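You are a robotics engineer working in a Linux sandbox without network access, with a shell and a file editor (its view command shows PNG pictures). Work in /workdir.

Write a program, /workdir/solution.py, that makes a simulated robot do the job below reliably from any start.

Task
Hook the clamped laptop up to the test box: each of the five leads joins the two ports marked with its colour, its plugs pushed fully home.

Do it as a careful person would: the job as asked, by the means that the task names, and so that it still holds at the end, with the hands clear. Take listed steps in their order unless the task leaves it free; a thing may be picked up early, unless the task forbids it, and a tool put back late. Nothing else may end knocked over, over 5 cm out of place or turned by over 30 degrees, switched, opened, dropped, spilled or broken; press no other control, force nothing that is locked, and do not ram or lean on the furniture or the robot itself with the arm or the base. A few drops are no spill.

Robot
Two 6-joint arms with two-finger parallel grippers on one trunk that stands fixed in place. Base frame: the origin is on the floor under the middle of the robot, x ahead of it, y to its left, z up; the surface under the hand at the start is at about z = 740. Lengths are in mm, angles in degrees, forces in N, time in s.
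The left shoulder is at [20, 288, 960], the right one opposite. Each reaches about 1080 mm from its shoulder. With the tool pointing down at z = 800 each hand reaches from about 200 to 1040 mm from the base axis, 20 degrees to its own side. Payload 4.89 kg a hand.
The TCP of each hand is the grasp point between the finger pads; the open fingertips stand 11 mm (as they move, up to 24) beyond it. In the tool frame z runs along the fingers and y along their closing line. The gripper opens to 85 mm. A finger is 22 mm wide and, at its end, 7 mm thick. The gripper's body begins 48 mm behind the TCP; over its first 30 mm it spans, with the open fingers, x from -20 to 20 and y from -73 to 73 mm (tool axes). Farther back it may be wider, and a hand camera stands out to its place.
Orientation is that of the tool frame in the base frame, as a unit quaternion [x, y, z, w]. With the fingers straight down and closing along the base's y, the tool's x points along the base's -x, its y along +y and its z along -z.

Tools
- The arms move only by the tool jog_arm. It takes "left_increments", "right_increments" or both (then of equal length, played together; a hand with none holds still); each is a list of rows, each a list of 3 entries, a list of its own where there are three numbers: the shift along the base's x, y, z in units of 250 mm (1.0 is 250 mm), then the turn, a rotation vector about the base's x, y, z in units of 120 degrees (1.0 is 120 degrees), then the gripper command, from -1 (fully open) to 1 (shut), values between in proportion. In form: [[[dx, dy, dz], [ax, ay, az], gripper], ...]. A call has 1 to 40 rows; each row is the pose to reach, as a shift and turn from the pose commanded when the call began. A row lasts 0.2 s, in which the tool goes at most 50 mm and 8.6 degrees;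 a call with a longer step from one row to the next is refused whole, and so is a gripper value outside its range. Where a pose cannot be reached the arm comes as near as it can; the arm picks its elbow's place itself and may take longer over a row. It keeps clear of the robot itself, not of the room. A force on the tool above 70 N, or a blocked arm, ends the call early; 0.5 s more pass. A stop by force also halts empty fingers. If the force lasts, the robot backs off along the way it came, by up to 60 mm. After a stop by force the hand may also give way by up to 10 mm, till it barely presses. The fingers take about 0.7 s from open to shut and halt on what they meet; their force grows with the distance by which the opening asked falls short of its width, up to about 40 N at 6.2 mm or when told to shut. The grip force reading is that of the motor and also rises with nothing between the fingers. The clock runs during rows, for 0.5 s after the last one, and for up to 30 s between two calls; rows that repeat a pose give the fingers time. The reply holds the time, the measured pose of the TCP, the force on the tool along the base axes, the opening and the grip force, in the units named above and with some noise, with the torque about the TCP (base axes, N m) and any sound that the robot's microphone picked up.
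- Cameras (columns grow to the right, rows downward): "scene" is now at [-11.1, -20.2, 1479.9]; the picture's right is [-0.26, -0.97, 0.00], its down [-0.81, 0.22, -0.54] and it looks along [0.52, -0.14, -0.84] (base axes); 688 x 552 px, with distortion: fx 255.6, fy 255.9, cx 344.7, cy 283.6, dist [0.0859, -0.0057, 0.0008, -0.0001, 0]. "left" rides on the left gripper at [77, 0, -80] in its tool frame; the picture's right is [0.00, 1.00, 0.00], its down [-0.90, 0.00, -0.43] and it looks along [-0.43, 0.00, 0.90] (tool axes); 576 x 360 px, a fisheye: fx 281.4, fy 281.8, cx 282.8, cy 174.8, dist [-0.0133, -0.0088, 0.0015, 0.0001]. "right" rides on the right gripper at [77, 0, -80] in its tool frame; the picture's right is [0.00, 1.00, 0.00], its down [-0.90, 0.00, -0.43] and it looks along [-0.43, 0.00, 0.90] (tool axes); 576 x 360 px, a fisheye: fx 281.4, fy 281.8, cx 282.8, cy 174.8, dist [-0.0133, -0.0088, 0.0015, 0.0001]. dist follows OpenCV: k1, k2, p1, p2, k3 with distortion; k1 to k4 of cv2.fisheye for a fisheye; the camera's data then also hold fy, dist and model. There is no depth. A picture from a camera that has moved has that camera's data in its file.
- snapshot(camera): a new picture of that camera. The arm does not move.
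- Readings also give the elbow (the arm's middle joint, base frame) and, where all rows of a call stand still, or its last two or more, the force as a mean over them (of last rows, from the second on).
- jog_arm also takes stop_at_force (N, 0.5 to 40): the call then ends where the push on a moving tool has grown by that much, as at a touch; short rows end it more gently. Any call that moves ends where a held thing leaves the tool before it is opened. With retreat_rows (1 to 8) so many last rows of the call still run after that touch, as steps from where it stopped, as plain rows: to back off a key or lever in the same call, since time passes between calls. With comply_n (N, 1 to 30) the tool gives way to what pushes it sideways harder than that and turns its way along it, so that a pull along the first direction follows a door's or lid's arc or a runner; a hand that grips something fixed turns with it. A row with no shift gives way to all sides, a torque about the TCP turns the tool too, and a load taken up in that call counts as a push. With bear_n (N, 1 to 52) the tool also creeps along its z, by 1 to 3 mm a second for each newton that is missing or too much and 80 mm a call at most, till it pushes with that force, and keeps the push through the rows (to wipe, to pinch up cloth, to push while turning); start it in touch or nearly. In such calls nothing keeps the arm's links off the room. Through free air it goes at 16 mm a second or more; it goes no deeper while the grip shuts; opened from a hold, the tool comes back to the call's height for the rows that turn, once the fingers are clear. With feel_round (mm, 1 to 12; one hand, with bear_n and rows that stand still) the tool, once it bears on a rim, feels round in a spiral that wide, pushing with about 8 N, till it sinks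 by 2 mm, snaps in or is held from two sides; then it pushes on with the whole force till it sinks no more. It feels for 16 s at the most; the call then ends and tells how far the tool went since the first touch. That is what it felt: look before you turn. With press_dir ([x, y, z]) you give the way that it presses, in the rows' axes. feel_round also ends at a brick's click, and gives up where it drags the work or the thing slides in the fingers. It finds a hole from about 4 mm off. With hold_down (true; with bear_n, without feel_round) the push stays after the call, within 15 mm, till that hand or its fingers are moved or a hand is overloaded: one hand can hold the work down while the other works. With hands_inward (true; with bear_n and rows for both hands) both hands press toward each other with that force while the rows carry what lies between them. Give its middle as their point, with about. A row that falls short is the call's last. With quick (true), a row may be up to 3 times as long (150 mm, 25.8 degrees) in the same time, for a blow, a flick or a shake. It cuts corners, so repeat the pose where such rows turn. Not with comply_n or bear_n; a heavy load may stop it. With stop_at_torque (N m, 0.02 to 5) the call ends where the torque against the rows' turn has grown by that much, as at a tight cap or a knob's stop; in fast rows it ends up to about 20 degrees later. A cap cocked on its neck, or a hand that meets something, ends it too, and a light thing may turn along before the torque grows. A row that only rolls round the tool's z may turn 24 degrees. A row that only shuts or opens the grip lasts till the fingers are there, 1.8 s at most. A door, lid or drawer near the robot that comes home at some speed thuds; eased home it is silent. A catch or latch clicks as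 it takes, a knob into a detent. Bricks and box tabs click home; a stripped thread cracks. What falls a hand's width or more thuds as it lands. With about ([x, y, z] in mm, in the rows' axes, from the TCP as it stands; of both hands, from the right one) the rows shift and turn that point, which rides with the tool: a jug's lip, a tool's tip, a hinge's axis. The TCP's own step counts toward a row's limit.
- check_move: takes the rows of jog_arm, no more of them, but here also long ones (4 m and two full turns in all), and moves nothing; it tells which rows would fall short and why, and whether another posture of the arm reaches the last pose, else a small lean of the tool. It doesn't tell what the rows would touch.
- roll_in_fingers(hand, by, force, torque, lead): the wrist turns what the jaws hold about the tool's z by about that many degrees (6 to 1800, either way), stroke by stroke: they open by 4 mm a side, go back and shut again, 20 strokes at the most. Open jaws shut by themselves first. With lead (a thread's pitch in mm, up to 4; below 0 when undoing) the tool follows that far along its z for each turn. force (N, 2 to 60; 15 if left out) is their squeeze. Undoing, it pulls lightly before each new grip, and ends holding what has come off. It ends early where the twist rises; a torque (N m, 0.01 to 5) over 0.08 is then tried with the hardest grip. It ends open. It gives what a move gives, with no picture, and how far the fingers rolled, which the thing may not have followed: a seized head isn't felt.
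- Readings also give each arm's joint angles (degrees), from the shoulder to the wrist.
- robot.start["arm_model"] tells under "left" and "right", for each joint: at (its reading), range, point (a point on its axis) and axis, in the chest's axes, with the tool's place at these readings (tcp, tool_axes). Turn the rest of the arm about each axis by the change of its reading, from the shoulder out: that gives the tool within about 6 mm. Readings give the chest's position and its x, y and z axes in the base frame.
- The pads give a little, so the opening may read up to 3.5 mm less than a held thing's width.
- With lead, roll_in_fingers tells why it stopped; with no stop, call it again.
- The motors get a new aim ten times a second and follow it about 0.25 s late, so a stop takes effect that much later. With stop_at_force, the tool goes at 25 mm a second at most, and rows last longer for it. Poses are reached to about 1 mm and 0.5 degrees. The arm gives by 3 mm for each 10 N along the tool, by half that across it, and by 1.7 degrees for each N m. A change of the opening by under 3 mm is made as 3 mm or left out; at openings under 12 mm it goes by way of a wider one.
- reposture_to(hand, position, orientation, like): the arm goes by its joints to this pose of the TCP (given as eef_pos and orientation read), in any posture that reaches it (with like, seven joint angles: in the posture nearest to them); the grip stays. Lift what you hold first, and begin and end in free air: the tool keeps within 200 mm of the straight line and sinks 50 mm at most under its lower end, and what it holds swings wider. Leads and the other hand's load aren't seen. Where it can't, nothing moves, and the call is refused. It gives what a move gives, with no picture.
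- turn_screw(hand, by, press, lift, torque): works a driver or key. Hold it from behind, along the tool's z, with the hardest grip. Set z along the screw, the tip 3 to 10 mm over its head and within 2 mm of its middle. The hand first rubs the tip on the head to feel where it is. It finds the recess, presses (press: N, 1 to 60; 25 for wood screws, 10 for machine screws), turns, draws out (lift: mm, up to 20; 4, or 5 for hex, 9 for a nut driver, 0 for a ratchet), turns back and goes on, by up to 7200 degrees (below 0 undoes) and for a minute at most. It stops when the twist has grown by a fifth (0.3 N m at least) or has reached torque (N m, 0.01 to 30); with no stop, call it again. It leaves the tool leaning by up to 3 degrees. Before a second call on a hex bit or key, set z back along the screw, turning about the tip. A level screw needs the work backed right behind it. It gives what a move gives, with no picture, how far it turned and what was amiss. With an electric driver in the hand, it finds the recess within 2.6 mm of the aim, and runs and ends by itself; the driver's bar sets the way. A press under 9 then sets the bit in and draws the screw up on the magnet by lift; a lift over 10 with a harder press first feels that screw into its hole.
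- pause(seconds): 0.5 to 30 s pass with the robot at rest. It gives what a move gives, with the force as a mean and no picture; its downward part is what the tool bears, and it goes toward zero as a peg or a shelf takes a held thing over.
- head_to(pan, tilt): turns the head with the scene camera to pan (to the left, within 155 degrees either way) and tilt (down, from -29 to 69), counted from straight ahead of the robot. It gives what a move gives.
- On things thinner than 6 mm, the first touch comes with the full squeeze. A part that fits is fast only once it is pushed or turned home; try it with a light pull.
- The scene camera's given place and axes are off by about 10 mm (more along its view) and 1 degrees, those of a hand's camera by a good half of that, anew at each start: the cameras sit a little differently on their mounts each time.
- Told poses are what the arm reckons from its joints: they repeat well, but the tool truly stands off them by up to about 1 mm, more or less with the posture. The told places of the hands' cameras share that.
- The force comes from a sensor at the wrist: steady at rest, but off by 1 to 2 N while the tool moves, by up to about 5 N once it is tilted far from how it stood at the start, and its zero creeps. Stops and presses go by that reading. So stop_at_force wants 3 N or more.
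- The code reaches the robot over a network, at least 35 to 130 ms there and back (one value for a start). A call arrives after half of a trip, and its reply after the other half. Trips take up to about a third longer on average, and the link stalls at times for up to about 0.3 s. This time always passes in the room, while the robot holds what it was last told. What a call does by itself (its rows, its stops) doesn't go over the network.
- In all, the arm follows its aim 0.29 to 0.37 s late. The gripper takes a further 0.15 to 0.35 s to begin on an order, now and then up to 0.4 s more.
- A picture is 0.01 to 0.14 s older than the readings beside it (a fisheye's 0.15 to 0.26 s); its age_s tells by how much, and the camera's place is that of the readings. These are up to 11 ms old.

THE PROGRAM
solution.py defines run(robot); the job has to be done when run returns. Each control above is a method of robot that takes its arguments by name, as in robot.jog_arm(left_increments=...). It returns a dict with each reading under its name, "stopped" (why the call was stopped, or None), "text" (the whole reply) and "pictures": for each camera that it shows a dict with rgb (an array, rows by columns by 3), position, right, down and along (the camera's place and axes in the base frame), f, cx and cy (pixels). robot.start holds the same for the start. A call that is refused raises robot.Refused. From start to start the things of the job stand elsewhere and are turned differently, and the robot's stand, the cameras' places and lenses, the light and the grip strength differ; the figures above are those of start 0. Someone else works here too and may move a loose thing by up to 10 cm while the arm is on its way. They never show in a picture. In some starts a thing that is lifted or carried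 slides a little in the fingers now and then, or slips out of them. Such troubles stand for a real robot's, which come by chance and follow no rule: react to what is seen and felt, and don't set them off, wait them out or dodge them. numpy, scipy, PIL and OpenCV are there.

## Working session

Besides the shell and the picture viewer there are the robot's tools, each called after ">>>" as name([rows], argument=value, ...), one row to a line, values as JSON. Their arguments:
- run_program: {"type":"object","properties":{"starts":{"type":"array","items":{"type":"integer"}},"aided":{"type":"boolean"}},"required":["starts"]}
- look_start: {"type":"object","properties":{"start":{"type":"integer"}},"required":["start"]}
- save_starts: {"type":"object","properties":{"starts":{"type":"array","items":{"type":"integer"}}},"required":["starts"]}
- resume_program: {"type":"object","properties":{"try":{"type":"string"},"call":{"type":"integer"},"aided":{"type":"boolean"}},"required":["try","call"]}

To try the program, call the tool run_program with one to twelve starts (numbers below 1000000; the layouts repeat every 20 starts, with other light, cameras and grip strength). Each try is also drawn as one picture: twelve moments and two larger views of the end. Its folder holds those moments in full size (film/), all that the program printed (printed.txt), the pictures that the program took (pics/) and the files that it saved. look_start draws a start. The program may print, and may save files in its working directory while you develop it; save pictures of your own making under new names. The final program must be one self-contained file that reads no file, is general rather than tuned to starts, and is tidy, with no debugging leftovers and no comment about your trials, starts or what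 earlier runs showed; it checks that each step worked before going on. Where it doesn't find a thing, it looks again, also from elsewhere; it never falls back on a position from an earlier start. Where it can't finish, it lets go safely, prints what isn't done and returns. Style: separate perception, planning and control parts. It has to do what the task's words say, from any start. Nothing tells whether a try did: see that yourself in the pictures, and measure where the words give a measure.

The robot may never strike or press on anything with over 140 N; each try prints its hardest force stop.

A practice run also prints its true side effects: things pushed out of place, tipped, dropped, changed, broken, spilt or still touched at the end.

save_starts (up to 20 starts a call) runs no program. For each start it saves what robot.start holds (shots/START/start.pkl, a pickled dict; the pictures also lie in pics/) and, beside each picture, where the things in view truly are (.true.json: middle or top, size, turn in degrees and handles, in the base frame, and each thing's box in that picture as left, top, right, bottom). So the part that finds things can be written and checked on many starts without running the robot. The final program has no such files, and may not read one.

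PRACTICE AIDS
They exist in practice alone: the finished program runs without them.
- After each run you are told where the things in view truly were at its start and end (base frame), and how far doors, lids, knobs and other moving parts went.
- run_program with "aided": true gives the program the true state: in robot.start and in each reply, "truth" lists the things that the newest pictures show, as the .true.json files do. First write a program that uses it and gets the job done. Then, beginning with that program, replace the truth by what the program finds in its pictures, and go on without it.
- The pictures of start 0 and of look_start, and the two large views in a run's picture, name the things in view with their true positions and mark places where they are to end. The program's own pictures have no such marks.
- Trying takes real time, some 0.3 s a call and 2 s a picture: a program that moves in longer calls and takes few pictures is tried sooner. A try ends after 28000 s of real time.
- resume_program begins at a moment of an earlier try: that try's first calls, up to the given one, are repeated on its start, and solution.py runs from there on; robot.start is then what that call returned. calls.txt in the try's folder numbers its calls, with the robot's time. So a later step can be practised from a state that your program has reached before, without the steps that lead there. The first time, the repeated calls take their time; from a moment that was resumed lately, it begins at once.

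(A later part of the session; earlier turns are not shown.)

>>> run_program(starts=[44,45,46,47,48,49,50,51,53,57,58,59], aided=false)

```text
start 44: the program ran to its end; ended at 1319 s after 772 calls; force stops 0; side effects: none; picture: runs/034_start44/film.png
truly, at the start (base frame, mm): black power lead middle [384.0, -288.0, 743.0]; black power plug middle [365.0, -129.0, 745.0], turned 15.0 degrees; black power plug middle [319.0, -142.0, 745.0], turned 15.0 degrees; yellow network lead middle [559.0, 152.0, 743.0]; yellow network plug middle [520.0, -5.0, 746.0], turned 157.0 degrees; yellow network plug middle [476.0, 13.0, 746.0], turned 157.0 degrees; blue video lead middle [562.0, -390.0, 743.0]; blue video plug middle [547.0, -231.0, 745.0], turned 14.0 degrees; blue video plug middle [500.0, -242.0, 745.0], turned 14.0 degrees; red data lead middle [414.0, 95.0, 742.0]; red data plug middle [430.0, -64.0, 744.0], turned 177.0 degrees; red data plug middle [382.0, -61.0, 744.0], turned 177.0 degrees; green sound lead middle [320.0, 189.0, 742.0]; green sound plug middle [338.0, 27.0, 745.0], turned 178.0 degrees; green sound plug middle [290.0, 29.0, 745.0], turned 178.0 degrees
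truly, at the end (base frame, mm): black power lead middle [465.0, -16.0, 755.0]; black power plug middle [590.0, -180.0, 782.0], turned -90.0 degrees; black power plug middle [590.0, 151.0, 782.0], turned -90.0 degrees; yellow network lead middle [493.0, 0.0, 759.0]; yellow network plug middle [592.0, 113.0, 782.0], turned -90.0 degrees; yellow network plug middle [592.0, -140.0, 782.0], turned -89.0 degrees; blue video lead middle [471.0, -114.0, 756.0]; blue video plug middle [589.0, -300.0, 782.0], turned -91.0 degrees; blue video plug middle [589.0, 75.0, 781.0], turned -90.0 degrees; red data lead middle [480.0, -71.0, 764.0]; red data plug middle [589.0, -220.0, 782.0], turned -91.0 degrees; red data plug middle [589.0, 37.0, 782.0], turned -90.0 degrees; green sound lead middle [448.0, -131.0, 757.0]; green sound plug middle [593.0, -1.0, 782.0], turned -90.0 degrees; green sound plug middle [593.0, -260.0, 782.0], turned -90.0 degrees
Trying again: the fingers did not close on the red plug
Trying again: the fingers did not close on the red plug
Trying again: the red plug is not where it was seen
Trying again: the red plug cannot be grasped where it lies
Trying again: the red plug is not where it was seen
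Trying again: the red plug cannot be grasped where it lies
Trying again: the fingers missed the red lead
All five leads are plugged in.

start 45: the program ran to its end; ended at 815 s after 459 calls; force stops 0; side effects: none; picture: runs/034_start45/film.png
truly, at the start (base frame, mm): black power lead middle [311.0, -321.0, 743.0]; black power plug middle [324.0, -162.0, 745.0], turned 4.0 degrees; black power plug middle [276.0, -165.0, 745.0], turned 4.0 degrees; yellow network lead middle [461.0, 206.0, 745.0]; yellow network plug middle [558.0, 78.0, 746.0], turned -150.0 degrees; yellow network plug middle [517.0, 54.0, 746.0], turned -150.0 degrees; blue video lead middle [500.0, -352.0, 743.0]; blue video plug middle [475.0, -194.0, 745.0], turned 18.0 degrees; blue video plug middle [429.0, -209.0, 745.0], turned 18.0 degrees; red data lead middle [415.0, 206.0, 742.0]; red data plug middle [430.0, 47.0, 744.0], turned 177.0 degrees; red data plug middle [382.0, 49.0, 744.0], turned 176.0 degrees; green sound lead middle [325.0, 126.0, 742.0]; green sound plug middle [341.0, -36.0, 745.0], turned 177.0 degrees; green sound plug middle [293.0, -34.0, 745.0], turned 177.0 degrees
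truly, at the end (base frame, mm): black power lead middle [458.0, 25.0, 760.0]; black power plug middle [590.0, -130.0, 782.0], turned -90.0 degrees; black power plug middle [590.0, 201.0, 782.0], turned -89.0 degrees; yellow network lead middle [447.0, 35.0, 756.0]; yellow network plug middle [592.0, 162.0, 782.0], turned -88.0 degrees; yellow network plug middle [592.0, -90.0, 782.0], turned -90.0 degrees; blue video lead middle [468.0, -62.0, 760.0]; blue video plug middle [589.0, -250.0, 782.0], turned -91.0 degrees; blue video plug middle [589.0, 125.0, 782.0], turned -90.0 degrees; red data lead middle [450.0, -29.0, 760.0]; red data plug middle [589.0, 87.0, 782.0], turned -90.0 degrees; red data plug middle [589.0, -170.0, 782.0], turned -90.0 degrees; green sound lead middle [447.0, -84.0, 759.0]; green sound plug middle [593.0, 49.0, 781.0], turned -90.0 degrees; green sound plug middle [593.0, -210.0, 782.0], turned -90.0 degrees; slim battery pack middle [440.0, -843.0, 756.0], turned -90.0 degrees
All five leads are plugged in.

start 46: the program ran to its end; ended at 908 s after 521 calls; force stops 0; side effects: none; picture: runs/034_start46/film.png
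truly, at the start (base frame, mm): black power lead middle [420.0, -221.0, 743.0]; black power plug middle [342.0, -82.0, 745.0], turned 38.0 degrees; black power plug middle [304.0, -111.0, 745.0], turned 38.0 degrees; yellow network lead middle [497.0, 144.0, 743.0]; yellow network plug middle [535.0, -16.0, 746.0], turned 171.0 degrees; yellow network plug middle [488.0, -9.0, 746.0], turned 171.0 degrees; blue video lead middle [325.0, -413.0, 743.0]; blue video plug middle [365.0, -258.0, 745.0], turned -6.0 degrees; blue video plug middle [317.0, -253.0, 745.0], turned -6.0 degrees; red data lead middle [399.0, 54.0, 743.0]; red data plug middle [464.0, -95.0, 744.0], turned 162.0 degrees; red data plug middle [418.0, -80.0, 744.0], turned 162.0 degrees; green sound lead middle [418.0, 250.0, 742.0]; green sound plug middle [411.0, 87.0, 745.0], turned 169.0 degrees; green sound plug middle [364.0, 97.0, 745.0], turned 170.0 degrees
truly, at the end (base frame, mm): black power lead middle [409.0, -23.0, 759.0]; black power plug middle [540.0, -180.0, 782.0], turned -91.0 degrees; black power plug middle [540.0, 151.0, 782.0], turned -90.0 degrees; yellow network lead middle [399.0, -32.0, 756.0]; yellow network plug middle [542.0, 113.0, 782.0], turned -88.0 degrees; yellow network plug middle [542.0, -140.0, 782.0], turned -91.0 degrees; blue video lead middle [417.0, -112.0, 764.0]; blue video plug middle [540.0, -300.0, 782.0], turned -90.0 degrees; blue video plug middle [539.0, 75.0, 782.0], turned -90.0 degrees; red data lead middle [407.0, -119.0, 757.0]; red data plug middle [539.0, 37.0, 782.0], turned -90.0 degrees; red data plug middle [539.0, -220.0, 782.0], turned -91.0 degrees; green sound lead middle [398.0, -129.0, 756.0]; green sound plug middle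 [543.0, -1.0, 782.0], turned -90.0 degrees; green sound plug middle [543.0, -260.0, 782.0], turned -90.0 degrees; label feeder middle [501.0, 820.0, 777.0], turned -90.0 degrees
All five leads are plugged in.

start 47: the program ran to its end; ended at 1015 s after 599 calls; force stops 0; side effects: none; picture: runs/034_start47/film.png
truly, at the start (base frame, mm): black power lead middle [366.0, -395.0, 743.0]; black power plug middle [396.0, -240.0, 745.0], turned -7.0 degrees; black power plug middle [364.0, -234.0, 745.0], turned -6.0 degrees; yellow network lead middle [606.0, 178.0, 743.0]; yellow network plug middle [600.0, 13.0, 746.0], turned 149.0 degrees; yellow network plug middle [559.0, 38.0, 746.0], turned 149.0 degrees; blue video lead middle [470.0, -273.0, 743.0]; blue video plug middle [578.0, -155.0, 745.0], turned -34.0 degrees; blue video plug middle [538.0, -129.0, 745.0], turned -34.0 degrees; red data lead middle [463.0, 23.0, 744.0]; red data plug middle [380.0, -114.0, 744.0], turned 140.0 degrees; red data plug middle [343.0, -83.0, 744.0], turned 140.0 degrees; green sound lead middle [469.0, 79.0, 742.0]; green sound plug middle [482.0, -83.0, 745.0], turned 175.0 degrees; green sound plug middle [434.0, -79.0, 745.0], turned 176.0 degrees
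truly, at the end (base frame, mm): black power lead middle [508.0, -15.0, 759.0]; black power plug middle [640.0, -179.0, 782.0], turned -92.0 degrees; black power plug middle [640.0, 151.0, 782.0], turned -89.0 degrees; yellow network lead middle [519.0, -29.0, 757.0]; yellow network plug middle [642.0, 113.0, 782.0], turned -89.0 degrees; yellow network plug middle [642.0, -139.0, 782.0], turned -92.0 degrees; blue video lead middle [537.0, -118.0, 761.0]; blue video plug middle [639.0, -299.0, 782.0], turned -92.0 degrees; blue video plug middle [639.0, 75.0, 782.0], turned -89.0 degrees; red data lead middle [541.0, -62.0, 761.0]; red data plug middle [639.0, 37.0, 782.0], turned -90.0 degrees; red data plug middle [639.0, -220.0, 782.0], turned -92.0 degrees; green sound lead middle [537.0, -79.0, 758.0]; green sound plug middle [643.0, -260.0, 782.0], turned -90.0 degrees; green sound plug middle [643.0, -1.0, 782.0], turned -90.0 degrees
Trying again: the fingers missed the green lead
All five leads are plugged in.

start 48: the program ran to its end; ended at 841 s after 473 calls; force stops 0; side effects: none; picture: runs/034_start48/film.png
truly, at the start (base frame, mm): black power lead middle [318.0, -220.0, 743.0]; black power plug middle [384.0, -75.0, 745.0], turned -16.0 degrees; black power plug middle [338.0, -61.0, 745.0], turned -16.0 degrees; yellow network lead middle [507.0, 358.0, 743.0]; yellow network plug middle [530.0, 198.0, 746.0], turned 180.0 degrees; yellow network plug middle [482.0, 198.0, 746.0], turned 180.0 degrees; blue video lead middle [466.0, -111.0, 743.0]; blue video plug middle [464.0, 49.0, 745.0], turned 9.0 degrees; blue video plug middle [417.0, 41.0, 745.0], turned 9.0 degrees; red data lead middle [392.0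, 313.0, 742.0]; red data plug middle [430.0, 158.0, 744.0], turned -175.0 degrees; red data plug middle [382.0, 154.0, 744.0], turned -175.0 degrees; green sound lead middle [272.0, 384.0, 741.0]; green sound plug middle [336.0, 235.0, 745.0], turned -165.0 degrees; green sound plug middle [290.0, 222.0, 745.0], turned -165.0 degrees
truly, at the end (base frame, mm): black power lead middle [462.0, 115.0, 760.0]; black power plug middle [590.0, -30.0, 782.0], turned -90.0 degrees; black power plug middle [589.0, 301.0, 782.0], turned -88.0 degrees; yellow network lead middle [452.0, 121.0, 756.0]; yellow network plug middle [592.0, 263.0, 782.0], turned -89.0 degrees; yellow network plug middle [592.0, 10.0, 782.0], turned -91.0 degrees; blue video lead middle [470.0, 54.0, 761.0]; blue video plug middle [589.0, -149.0, 782.0], turned -91.0 degrees; blue video plug middle [589.0, 225.0, 782.0], turned -89.0 degrees; red data lead middle [445.0, 61.0, 760.0]; red data plug middle [589.0, 187.0, 782.0], turned -90.0 degrees; red data plug middle [589.0, -70.0, 782.0], turned -91.0 degrees; green sound lead middle [446.0, 26.0, 761.0]; green sound plug middle [593.0, 149.0, 782.0], turned -90.0 degrees; green sound plug middle [593.0, -110.0, 782.0], turned -90.0 degrees; slim battery pack middle [440.0, -743.0, 756.0], turned -90.0 degrees
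All five leads are plugged in.

start 49: the program ran to its end; ended at 854 s after 483 calls; force stops 0; side effects: none; picture: runs/034_start49/film.png
truly, at the start (base frame, mm): black power lead middle [366.0, -225.0, 743.0]; black power plug middle [427.0, -77.0, 745.0], turned -14.0 degrees; black power plug middle [380.0, -66.0, 745.0], turned -14.0 degrees; yellow network lead middle [518.0, 314.0, 744.0]; yellow network plug middle [600.0, 175.0, 746.0], turned -158.0 degrees; yellow network plug middle [555.0, 157.0, 747.0], turned -158.0 degrees; blue video lead middle [489.0, -292.0, 743.0]; blue video plug middle [581.0, -162.0, 745.0], turned -27.0 degrees; blue video plug middle [538.0, -140.0, 745.0], turned -27.0 degrees; red data lead middle [556.0, 186.0, 742.0]; red data plug middle [563.0, 26.0, 744.0], turned 174.0 degrees; red data plug middle [515.0, 31.0, 744.0], turned 174.0 degrees; green sound lead middle [293.0, 183.0, 714.0]; green sound plug middle [393.0, 70.0, 745.0], turned -143.0 degrees; green sound plug middle [354.0, 39.0, 745.0], turned -142.0 degrees
truly, at the end (base frame, mm): black power lead middle [508.0, 83.0, 763.0]; black power plug middle [640.0, -80.0, 782.0], turned -90.0 degrees; black power plug middle [640.0, 251.0, 782.0], turned -90.0 degrees; yellow network lead middle [497.0, 79.0, 757.0]; yellow network plug middle [642.0, 213.0, 782.0], turned -89.0 degrees; yellow network plug middle [642.0, -40.0, 782.0], turned -90.0 degrees; blue video lead middle [517.0, -12.0, 761.0]; blue video plug middle [639.0, -199.0, 781.0], turned -92.0 degrees; blue video plug middle [639.0, 175.0, 782.0], turned -89.0 degrees; red data lead middle [509.0, 46.0, 756.0]; red data plug middle [639.0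, 137.0, 782.0], turned -89.0 degrees; red data plug middle [639.0, -120.0, 782.0], turned -90.0 degrees; green sound lead middle [500.0, -42.0, 762.0]; green sound plug middle [643.0, 99.0, 782.0], turned -90.0 degrees; green sound plug middle [643.0, -160.0, 782.0], turned -90.0 degrees; slim battery pack middle [490.0, -793.0, 756.0], turned -90.0 degrees
All five leads are plugged in.

start 50: the program ran to its end; ended at 995 s after 575 calls; force stops 0; side effects: none; picture: runs/034_start50/film.png
truly, at the start (base frame, mm): black power lead middle [369.0, -176.0, 743.0]; black power plug middle [369.0, -16.0, 745.0], turned 9.0 degrees; black power plug middle [321.0, -23.0, 745.0], turned 9.0 degrees; yellow network lead middle [512.0, 261.0, 744.0]; yellow network plug middle [544.0, 103.0, 746.0], turned -177.0 degrees; yellow network plug middle [496.0, 100.0, 746.0], turned -177.0 degrees; blue video lead middle [440.0, -215.0, 743.0]; blue video plug middle [460.0, -56.0, 745.0], turned 2.0 degrees; blue video plug middle [412.0, -57.0, 745.0], turned 2.0 degrees; red data lead middle [534.0, 153.0, 742.0]; red data plug middle [547.0, -7.0, 744.0], turned 175.0 degrees; red data plug middle [499.0, -3.0, 744.0], turned 176.0 degrees; green sound lead middle [422.0, 218.0, 742.0]; green sound plug middle [445.0, 57.0, 745.0], turned 179.0 degrees; green sound plug middle [397.0, 58.0, 745.0], turned 179.0 degrees
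truly, at the end (base frame, mm): black power lead middle [468.0, 3.0, 756.0]; black power plug middle [589.0, -129.0, 782.0], turned -91.0 degrees; black power plug middle [589.0, 201.0, 782.0], turned -89.0 degrees; yellow network lead middle [453.0, 23.0, 760.0]; yellow network plug middle [592.0, 163.0, 782.0], turned -89.0 degrees; yellow network plug middle [592.0, -90.0, 782.0], turned -91.0 degrees; blue video lead middle [468.0, -62.0, 760.0]; blue video plug middle [589.0, -250.0, 782.0], turned -90.0 degrees; blue video plug middle [589.0, 125.0, 782.0], turned -89.0 degrees; red data lead middle [487.0, 0.0, 757.0]; red data plug middle [589.0, 87.0, 782.0], turned -89.0 degrees; red data plug middle [589.0, -169.0, 782.0], turned -94.0 degrees; green sound lead middle [454.0, -50.0, 759.0]; green sound plug middle [593.0, 49.0, 782.0], turned -90.0 degrees; green sound plug middle [593.0, -210.0, 782.0], turned -90.0 degrees; slim battery pack middle [440.0, -843.0, 756.0], turned -90.0 degrees
All five leads are plugged in.

start 51: the program ran to its end; ended at 949 s after 532 calls; force stops 0; side effects: none; picture: runs/034_start51/film.png
truly, at the start (base frame, mm): black power lead middle [358.0, -165.0, 743.0]; black power plug middle [372.0, -5.0, 745.0], turned 4.0 degrees; black power plug middle [324.0, -8.0, 745.0], turned 4.0 degrees; yellow network lead middle [509.0, 140.0, 743.0]; yellow network plug middle [579.0, -7.0, 746.0], turned -163.0 degrees; yellow network plug middle [533.0, -21.0, 746.0], turned -163.0 degrees; blue video lead middle [556.0, -306.0, 743.0]; blue video plug middle [552.0, -146.0, 745.0], turned 10.0 degrees; blue video plug middle [505.0, -154.0, 745.0], turned 10.0 degrees; red data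 lead middle [406.0, 129.0, 742.0]; red data plug middle [461.0, -21.0, 744.0], turned -169.0 degrees; red data plug middle [414.0, -30.0, 744.0], turned -169.0 degrees; green sound lead middle [310.0, 248.0, 742.0]; green sound plug middle [365.0, 95.0, 745.0], turned -168.0 degrees; green sound plug middle [318.0, 86.0, 745.0], turned -168.0 degrees
truly, at the end (base frame, mm): black power lead middle [457.0, 33.0, 761.0]; black power plug middle [590.0, -130.0, 782.0], turned -90.0 degrees; black power plug middle [590.0, 201.0, 782.0], turned -91.0 degrees; yellow network lead middle [447.0, 37.0, 757.0]; yellow network plug middle [592.0, 163.0, 782.0], turned -89.0 degrees; yellow network plug middle [592.0, -90.0, 782.0], turned -91.0 degrees; blue video lead middle [468.0, -63.0, 760.0]; blue video plug middle [589.0, -250.0, 782.0], turned -91.0 degrees; blue video plug middle [589.0, 125.0, 782.0], turned -89.0 degrees; red data lead middle [447.0, -45.0, 757.0]; red data plug middle [589.0, 87.0, 782.0], turned -89.0 degrees; red data plug middle [589.0, -170.0, 782.0], turned -90.0 degrees; green sound lead middle [447.0, -82.0, 758.0]; green sound plug middle [593.0, 49.0, 782.0], turned -90.0 degrees; green sound plug middle [593.0, -210.0, 782.0], turned -90.0 degrees; slim battery pack middle [440.0, -843.0, 756.0], turned -90.0 degrees
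Trying again: the fingers did not close on the black plug
All five leads are plugged in.

start 53: the program ran to its end; ended at 835 s after 481 calls; force stops 0; side effects: none; picture: runs/034_start53/film.png
truly, at the start (base frame, mm): black power lead middle [396.0, -360.0, 743.0]; black power plug middle [352.0, -206.0, 746.0], turned 22.0 degrees; black power plug middle [309.0, -225.0, 745.0], turned 23.0 degrees; yellow network lead middle [524.0, 178.0, 744.0]; yellow network plug middle [546.0, 18.0, 746.0], turned 180.0 degrees; yellow network plug middle [498.0, 18.0, 746.0], turned 179.0 degrees; blue video lead middle [395.0, -311.0, 745.0]; blue video plug middle [453.0, -162.0, 745.0], turned -12.0 degrees; blue video plug middle [406.0, -151.0, 745.0], turned -12.0 degrees; red data lead middle [341.0, 126.0, 742.0]; red data plug middle [333.0, -34.0, 744.0], turned 168.0 degrees; red data plug middle [286.0, -24.0, 744.0], turned 168.0 degrees; green sound lead middle [464.0, 151.0, 742.0]; green sound plug middle [450.0, -11.0, 745.0], turned 166.0 degrees; green sound plug middle [404.0, 0.0, 745.0], turned 166.0 degrees
truly, at the end (base frame, mm): black power lead middle [459.0, 32.0, 759.0]; black power plug middle [590.0, -129.0, 782.0], turned -91.0 degrees; black power plug middle [590.0, 201.0, 782.0], turned -89.0 degrees; yellow network lead middle [448.0, 37.0, 757.0]; yellow network plug middle [592.0, 163.0, 782.0], turned -89.0 degrees; yellow network plug middle [592.0, -90.0, 782.0], turned -91.0 degrees; blue video lead middle [467.0, -62.0, 760.0]; blue video plug middle [589.0, -249.0, 782.0], turned -93.0 degrees; blue video plug middle [589.0, 125.0, 782.0], turned -89.0 degrees; red data lead middle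 [445.0, -40.0, 761.0]; red data plug middle [589.0, 87.0, 782.0], turned -90.0 degrees; red data plug middle [589.0, -170.0, 782.0], turned -90.0 degrees; green sound lead middle [451.0, -78.0, 755.0]; green sound plug middle [593.0, 49.0, 782.0], turned -90.0 degrees; green sound plug middle [593.0, -210.0, 782.0], turned -90.0 degrees; slim battery pack middle [440.0, -843.0, 756.0], turned -90.0 degrees
All five leads are plugged in.

start 57: the program ran to its end; ended at 833 s after 478 calls; force stops 0; side effects: none; picture: runs/034_start57/film.png
truly, at the start (base frame, mm): black power lead middle [331.0, -275.0, 743.0]; black power plug middle [369.0, -125.0, 745.0], turned -18.0 degrees; black power plug middle [322.0, -113.0, 745.0], turned -3.0 degrees; yellow network lead middle [577.0, 110.0, 743.0]; yellow network plug middle [580.0, -55.0, 746.0], turned 146.0 degrees; yellow network plug middle [540.0, -28.0, 746.0], turned 146.0 degrees; blue video lead middle [400.0, -240.0, 744.0]; blue video plug middle [457.0, -90.0, 745.0], turned -11.0 degrees; blue video plug middle [410.0, -81.0, 745.0], turned -12.0 degrees; red data lead middle [379.0, 156.0, 742.0]; red data plug middle [433.0, 5.0, 744.0], turned -169.0 degrees; red data plug middle [386.0, -4.0, 744.0], turned -169.0 degrees; green sound lead middle [258.0, 222.0, 732.0]; green sound plug middle [332.0, 81.0, 745.0], turned -158.0 degrees; green sound plug middle [288.0, 63.0, 745.0], turned -158.0 degrees
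truly, at the end (base frame, mm): black power lead middle [459.0, -14.0, 757.0]; black power plug middle [590.0, -180.0, 782.0], turned -91.0 degrees; black power plug middle [590.0, 151.0, 782.0], turned -90.0 degrees; yellow network lead middle [481.0, -13.0, 764.0]; yellow network plug middle [592.0, 113.0, 782.0], turned -89.0 degrees; yellow network plug middle [592.0, -140.0, 782.0], turned 89.0 degrees; blue video lead middle [467.0, -116.0, 761.0]; blue video plug middle [590.0, -300.0, 782.0], turned -90.0 degrees; blue video plug middle [589.0, 75.0, 782.0], turned -89.0 degrees; red data lead middle [446.0, -92.0, 760.0]; red data plug middle [589.0, 37.0, 782.0], turned -90.0 degrees; red data plug middle [589.0, -220.0, 782.0], turned -90.0 degrees; green sound lead middle [447.0, -125.0, 759.0]; green sound plug middle [593.0, -1.0, 782.0], turned -89.0 degrees; green sound plug middle [593.0, -260.0, 781.0], turned -89.0 degrees
All five leads are plugged in.

start 58: the program ran to its end; ended at 815 s after 443 calls; force stops 0; side effects: none; picture: runs/034_start58/film.png
truly, at the start (base frame, mm): black power lead middle [460.0, -360.0, 743.0]; black power plug middle [384.0, -220.0, 745.0], turned 35.0 degrees; black power plug middle [346.0, -249.0, 745.0], turned 37.0 degrees; yellow network lead middle [542.0, 184.0, 743.0]; yellow network plug middle [564.0, 21.0, 746.0], turned 166.0 degrees; yellow network plug middle [518.0, 32.0, 746.0], turned 166.0 degrees; blue video lead middle [507.0, -352.0, 745.0]; blue video plug middle [567.0, -204.0, 745.0], turned -14.0 degrees; blue video plug middle [521.0, -192.0, 745.0], turned -15.0 degrees; red data lead middle [365.0, 102.0, 744.0]; red data plug middle [350.0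, -43.0, 744.0], turned -173.0 degrees; red data plug middle [302.0, -48.0, 744.0], turned -173.0 degrees; green sound lead middle [419.0, 171.0, 742.0]; green sound plug middle [346.0, 25.0, 745.0], turned 145.0 degrees; green sound plug middle [307.0, 53.0, 745.0], turned 145.0 degrees
truly, at the end (base frame, mm): black power lead middle [458.0, 37.0, 759.0]; black power plug middle [590.0, -130.0, 782.0], turned -91.0 degrees; black power plug middle [590.0, 201.0, 782.0], turned -89.0 degrees; yellow network lead middle [474.0, 29.0, 757.0]; yellow network plug middle [592.0, 163.0, 782.0], turned -90.0 degrees; yellow network plug middle [592.0, -90.0, 782.0], turned -91.0 degrees; blue video lead middle [468.0, -62.0, 758.0]; blue video plug middle [589.0, -250.0, 782.0], turned -91.0 degrees; blue video plug middle [589.0, 125.0, 781.0], turned -90.0 degrees; red data lead middle [458.0, -9.0, 760.0]; red data plug middle [589.0, 87.0, 782.0], turned -90.0 degrees; red data plug middle [589.0, -170.0, 782.0], turned -90.0 degrees; green sound lead middle [447.0, -75.0, 759.0]; green sound plug middle [593.0, 49.0, 782.0], turned -90.0 degrees; green sound plug middle [593.0, -210.0, 782.0], turned -90.0 degrees; slim battery pack middle [440.0, -843.0, 756.0], turned -90.0 degrees
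All five leads are plugged in.

start 59: the program ran to its end; ended at 1598 s after 901 calls; force stops 0; side effects: none; picture: runs/034_start59/film.png
truly, at the start (base frame, mm): black power lead middle [242.0, -171.0, 743.0]; black power plug middle [303.0, -23.0, 745.0], turned -14.0 degrees; black power plug middle [256.0, -11.0, 745.0], turned -14.0 degrees; yellow network lead middle [499.0, 329.0, 743.0]; yellow network plug middle [525.0, 166.0, 746.0], turned 163.0 degrees; yellow network plug middle [480.0, 181.0, 746.0], turned 163.0 degrees; blue video lead middle [491.0, -85.0, 743.0]; blue video plug middle [539.0, 71.0, 745.0], turned 10.0 degrees; blue video plug middle [492.0, 63.0, 745.0], turned 10.0 degrees; red data lead middle [311.0, 249.0, 743.0]; red data plug middle [387.0, 108.0, 744.0], turned -160.0 degrees; red data plug middle [341.0, 92.0, 744.0], turned -161.0 degrees; green sound lead middle [226.0, 343.0, 742.0]; green sound plug middle [261.0, 188.0, 745.0], turned -175.0 degrees; green sound plug middle [249.0, 183.0, 745.0], turned -166.0 degrees
truly, at the end (base frame, mm): black power lead middle [410.0, 71.0, 757.0]; black power plug middle [540.0, -80.0, 782.0], turned -89.0 degrees; black power plug middle [540.0, 251.0, 782.0], turned -89.0 degrees; yellow network lead middle [408.0, 51.0, 763.0]; yellow network plug middle [542.0, 213.0, 782.0], turned -90.0 degrees; yellow network plug middle [542.0, -39.0, 782.0], turned -92.0 degrees; blue video lead middle [421.0, -2.0, 763.0]; blue video plug middle [539.0, -199.0, 782.0], turned -92.0 degrees; blue video plug middle [539.0, 173.0, 782.0], turned -86.0 degrees; red data lead middle [400.0, 15.0, 763.0]; red data plug middle [539.0, 137.0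, 782.0], turned -89.0 degrees; red data plug middle [539.0, -120.0, 782.0], turned -91.0 degrees; green sound lead middle [398.0, -19.0, 760.0]; green sound plug middle [543.0, 99.0, 782.0], turned -90.0 degrees; green sound plug middle [543.0, -160.0, 782.0], turned -90.0 degrees; slim battery pack middle [482.0, -793.0, 756.0], turned -91.0 degrees
Trying again: the fingers missed the yellow lead
Trying again: the yellow plug is not where it was seen
Trying again: the yellow plug is not where it was seen
Trying again: the fingers missed the yellow lead
Trying again: the yellow plug is not where it was seen
All five leads are plugged in.
```

```bash
cd /workdir && cmp solution.py tmp/final_v8.py && echo same && python -m py_compile solution.py && echo compiled && wc -l solution.py && ls runs | tail -14 && grep -nE "open\(|pickle|truth|imwrite|\.save\(" solution.py | head
```

```text
same
compiled
1910 solution.py
032_start39
033_start39
034_start44
034_start45
034_start46
034_start47
034_start48
034_start49
034_start50
034_start51
034_start53
034_start57
034_start58
034_start59
```

View /workdir/runs/034_start59/film.png

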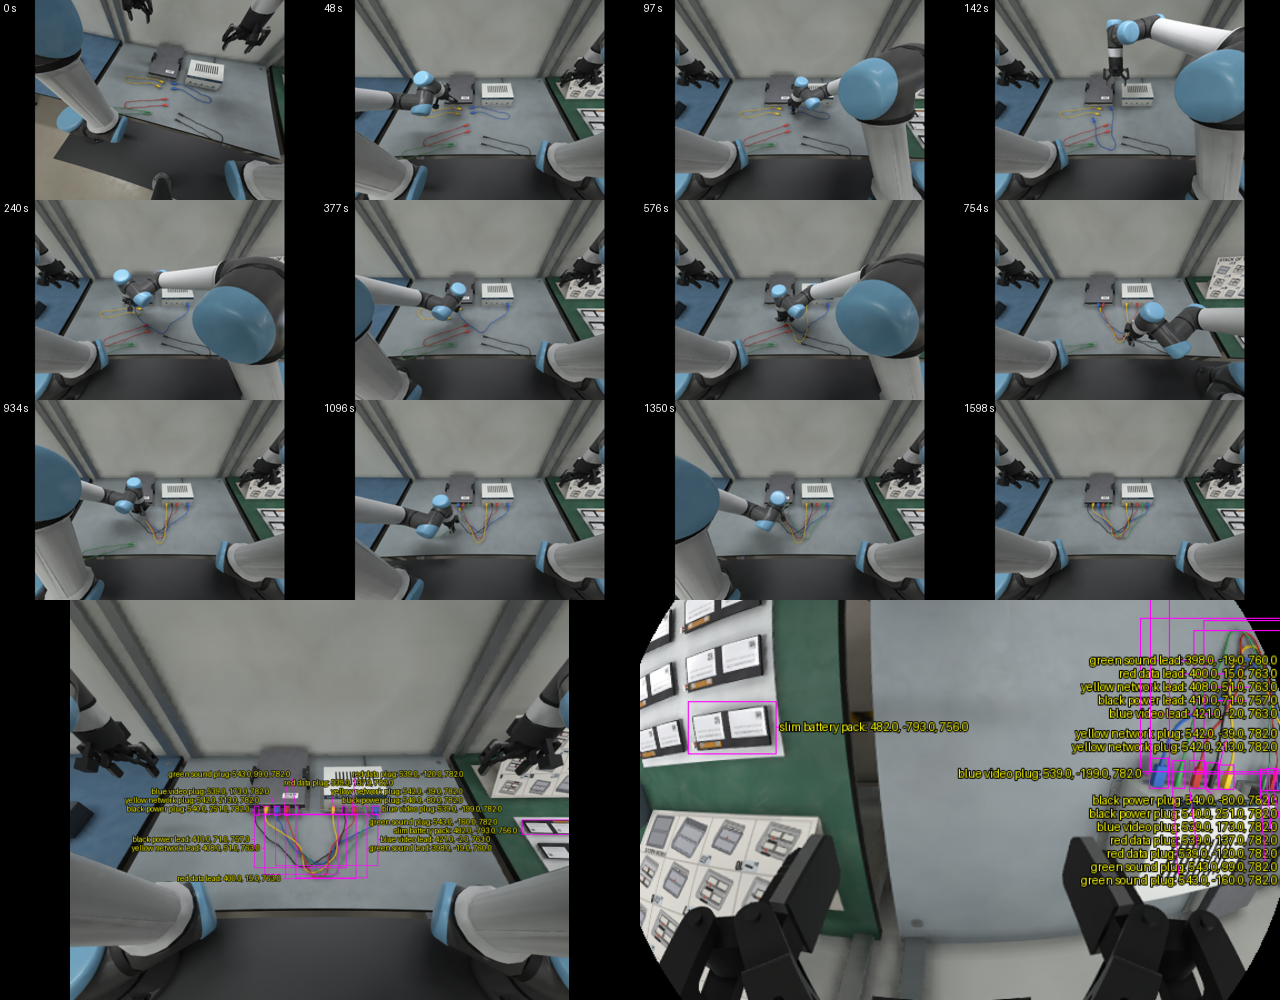

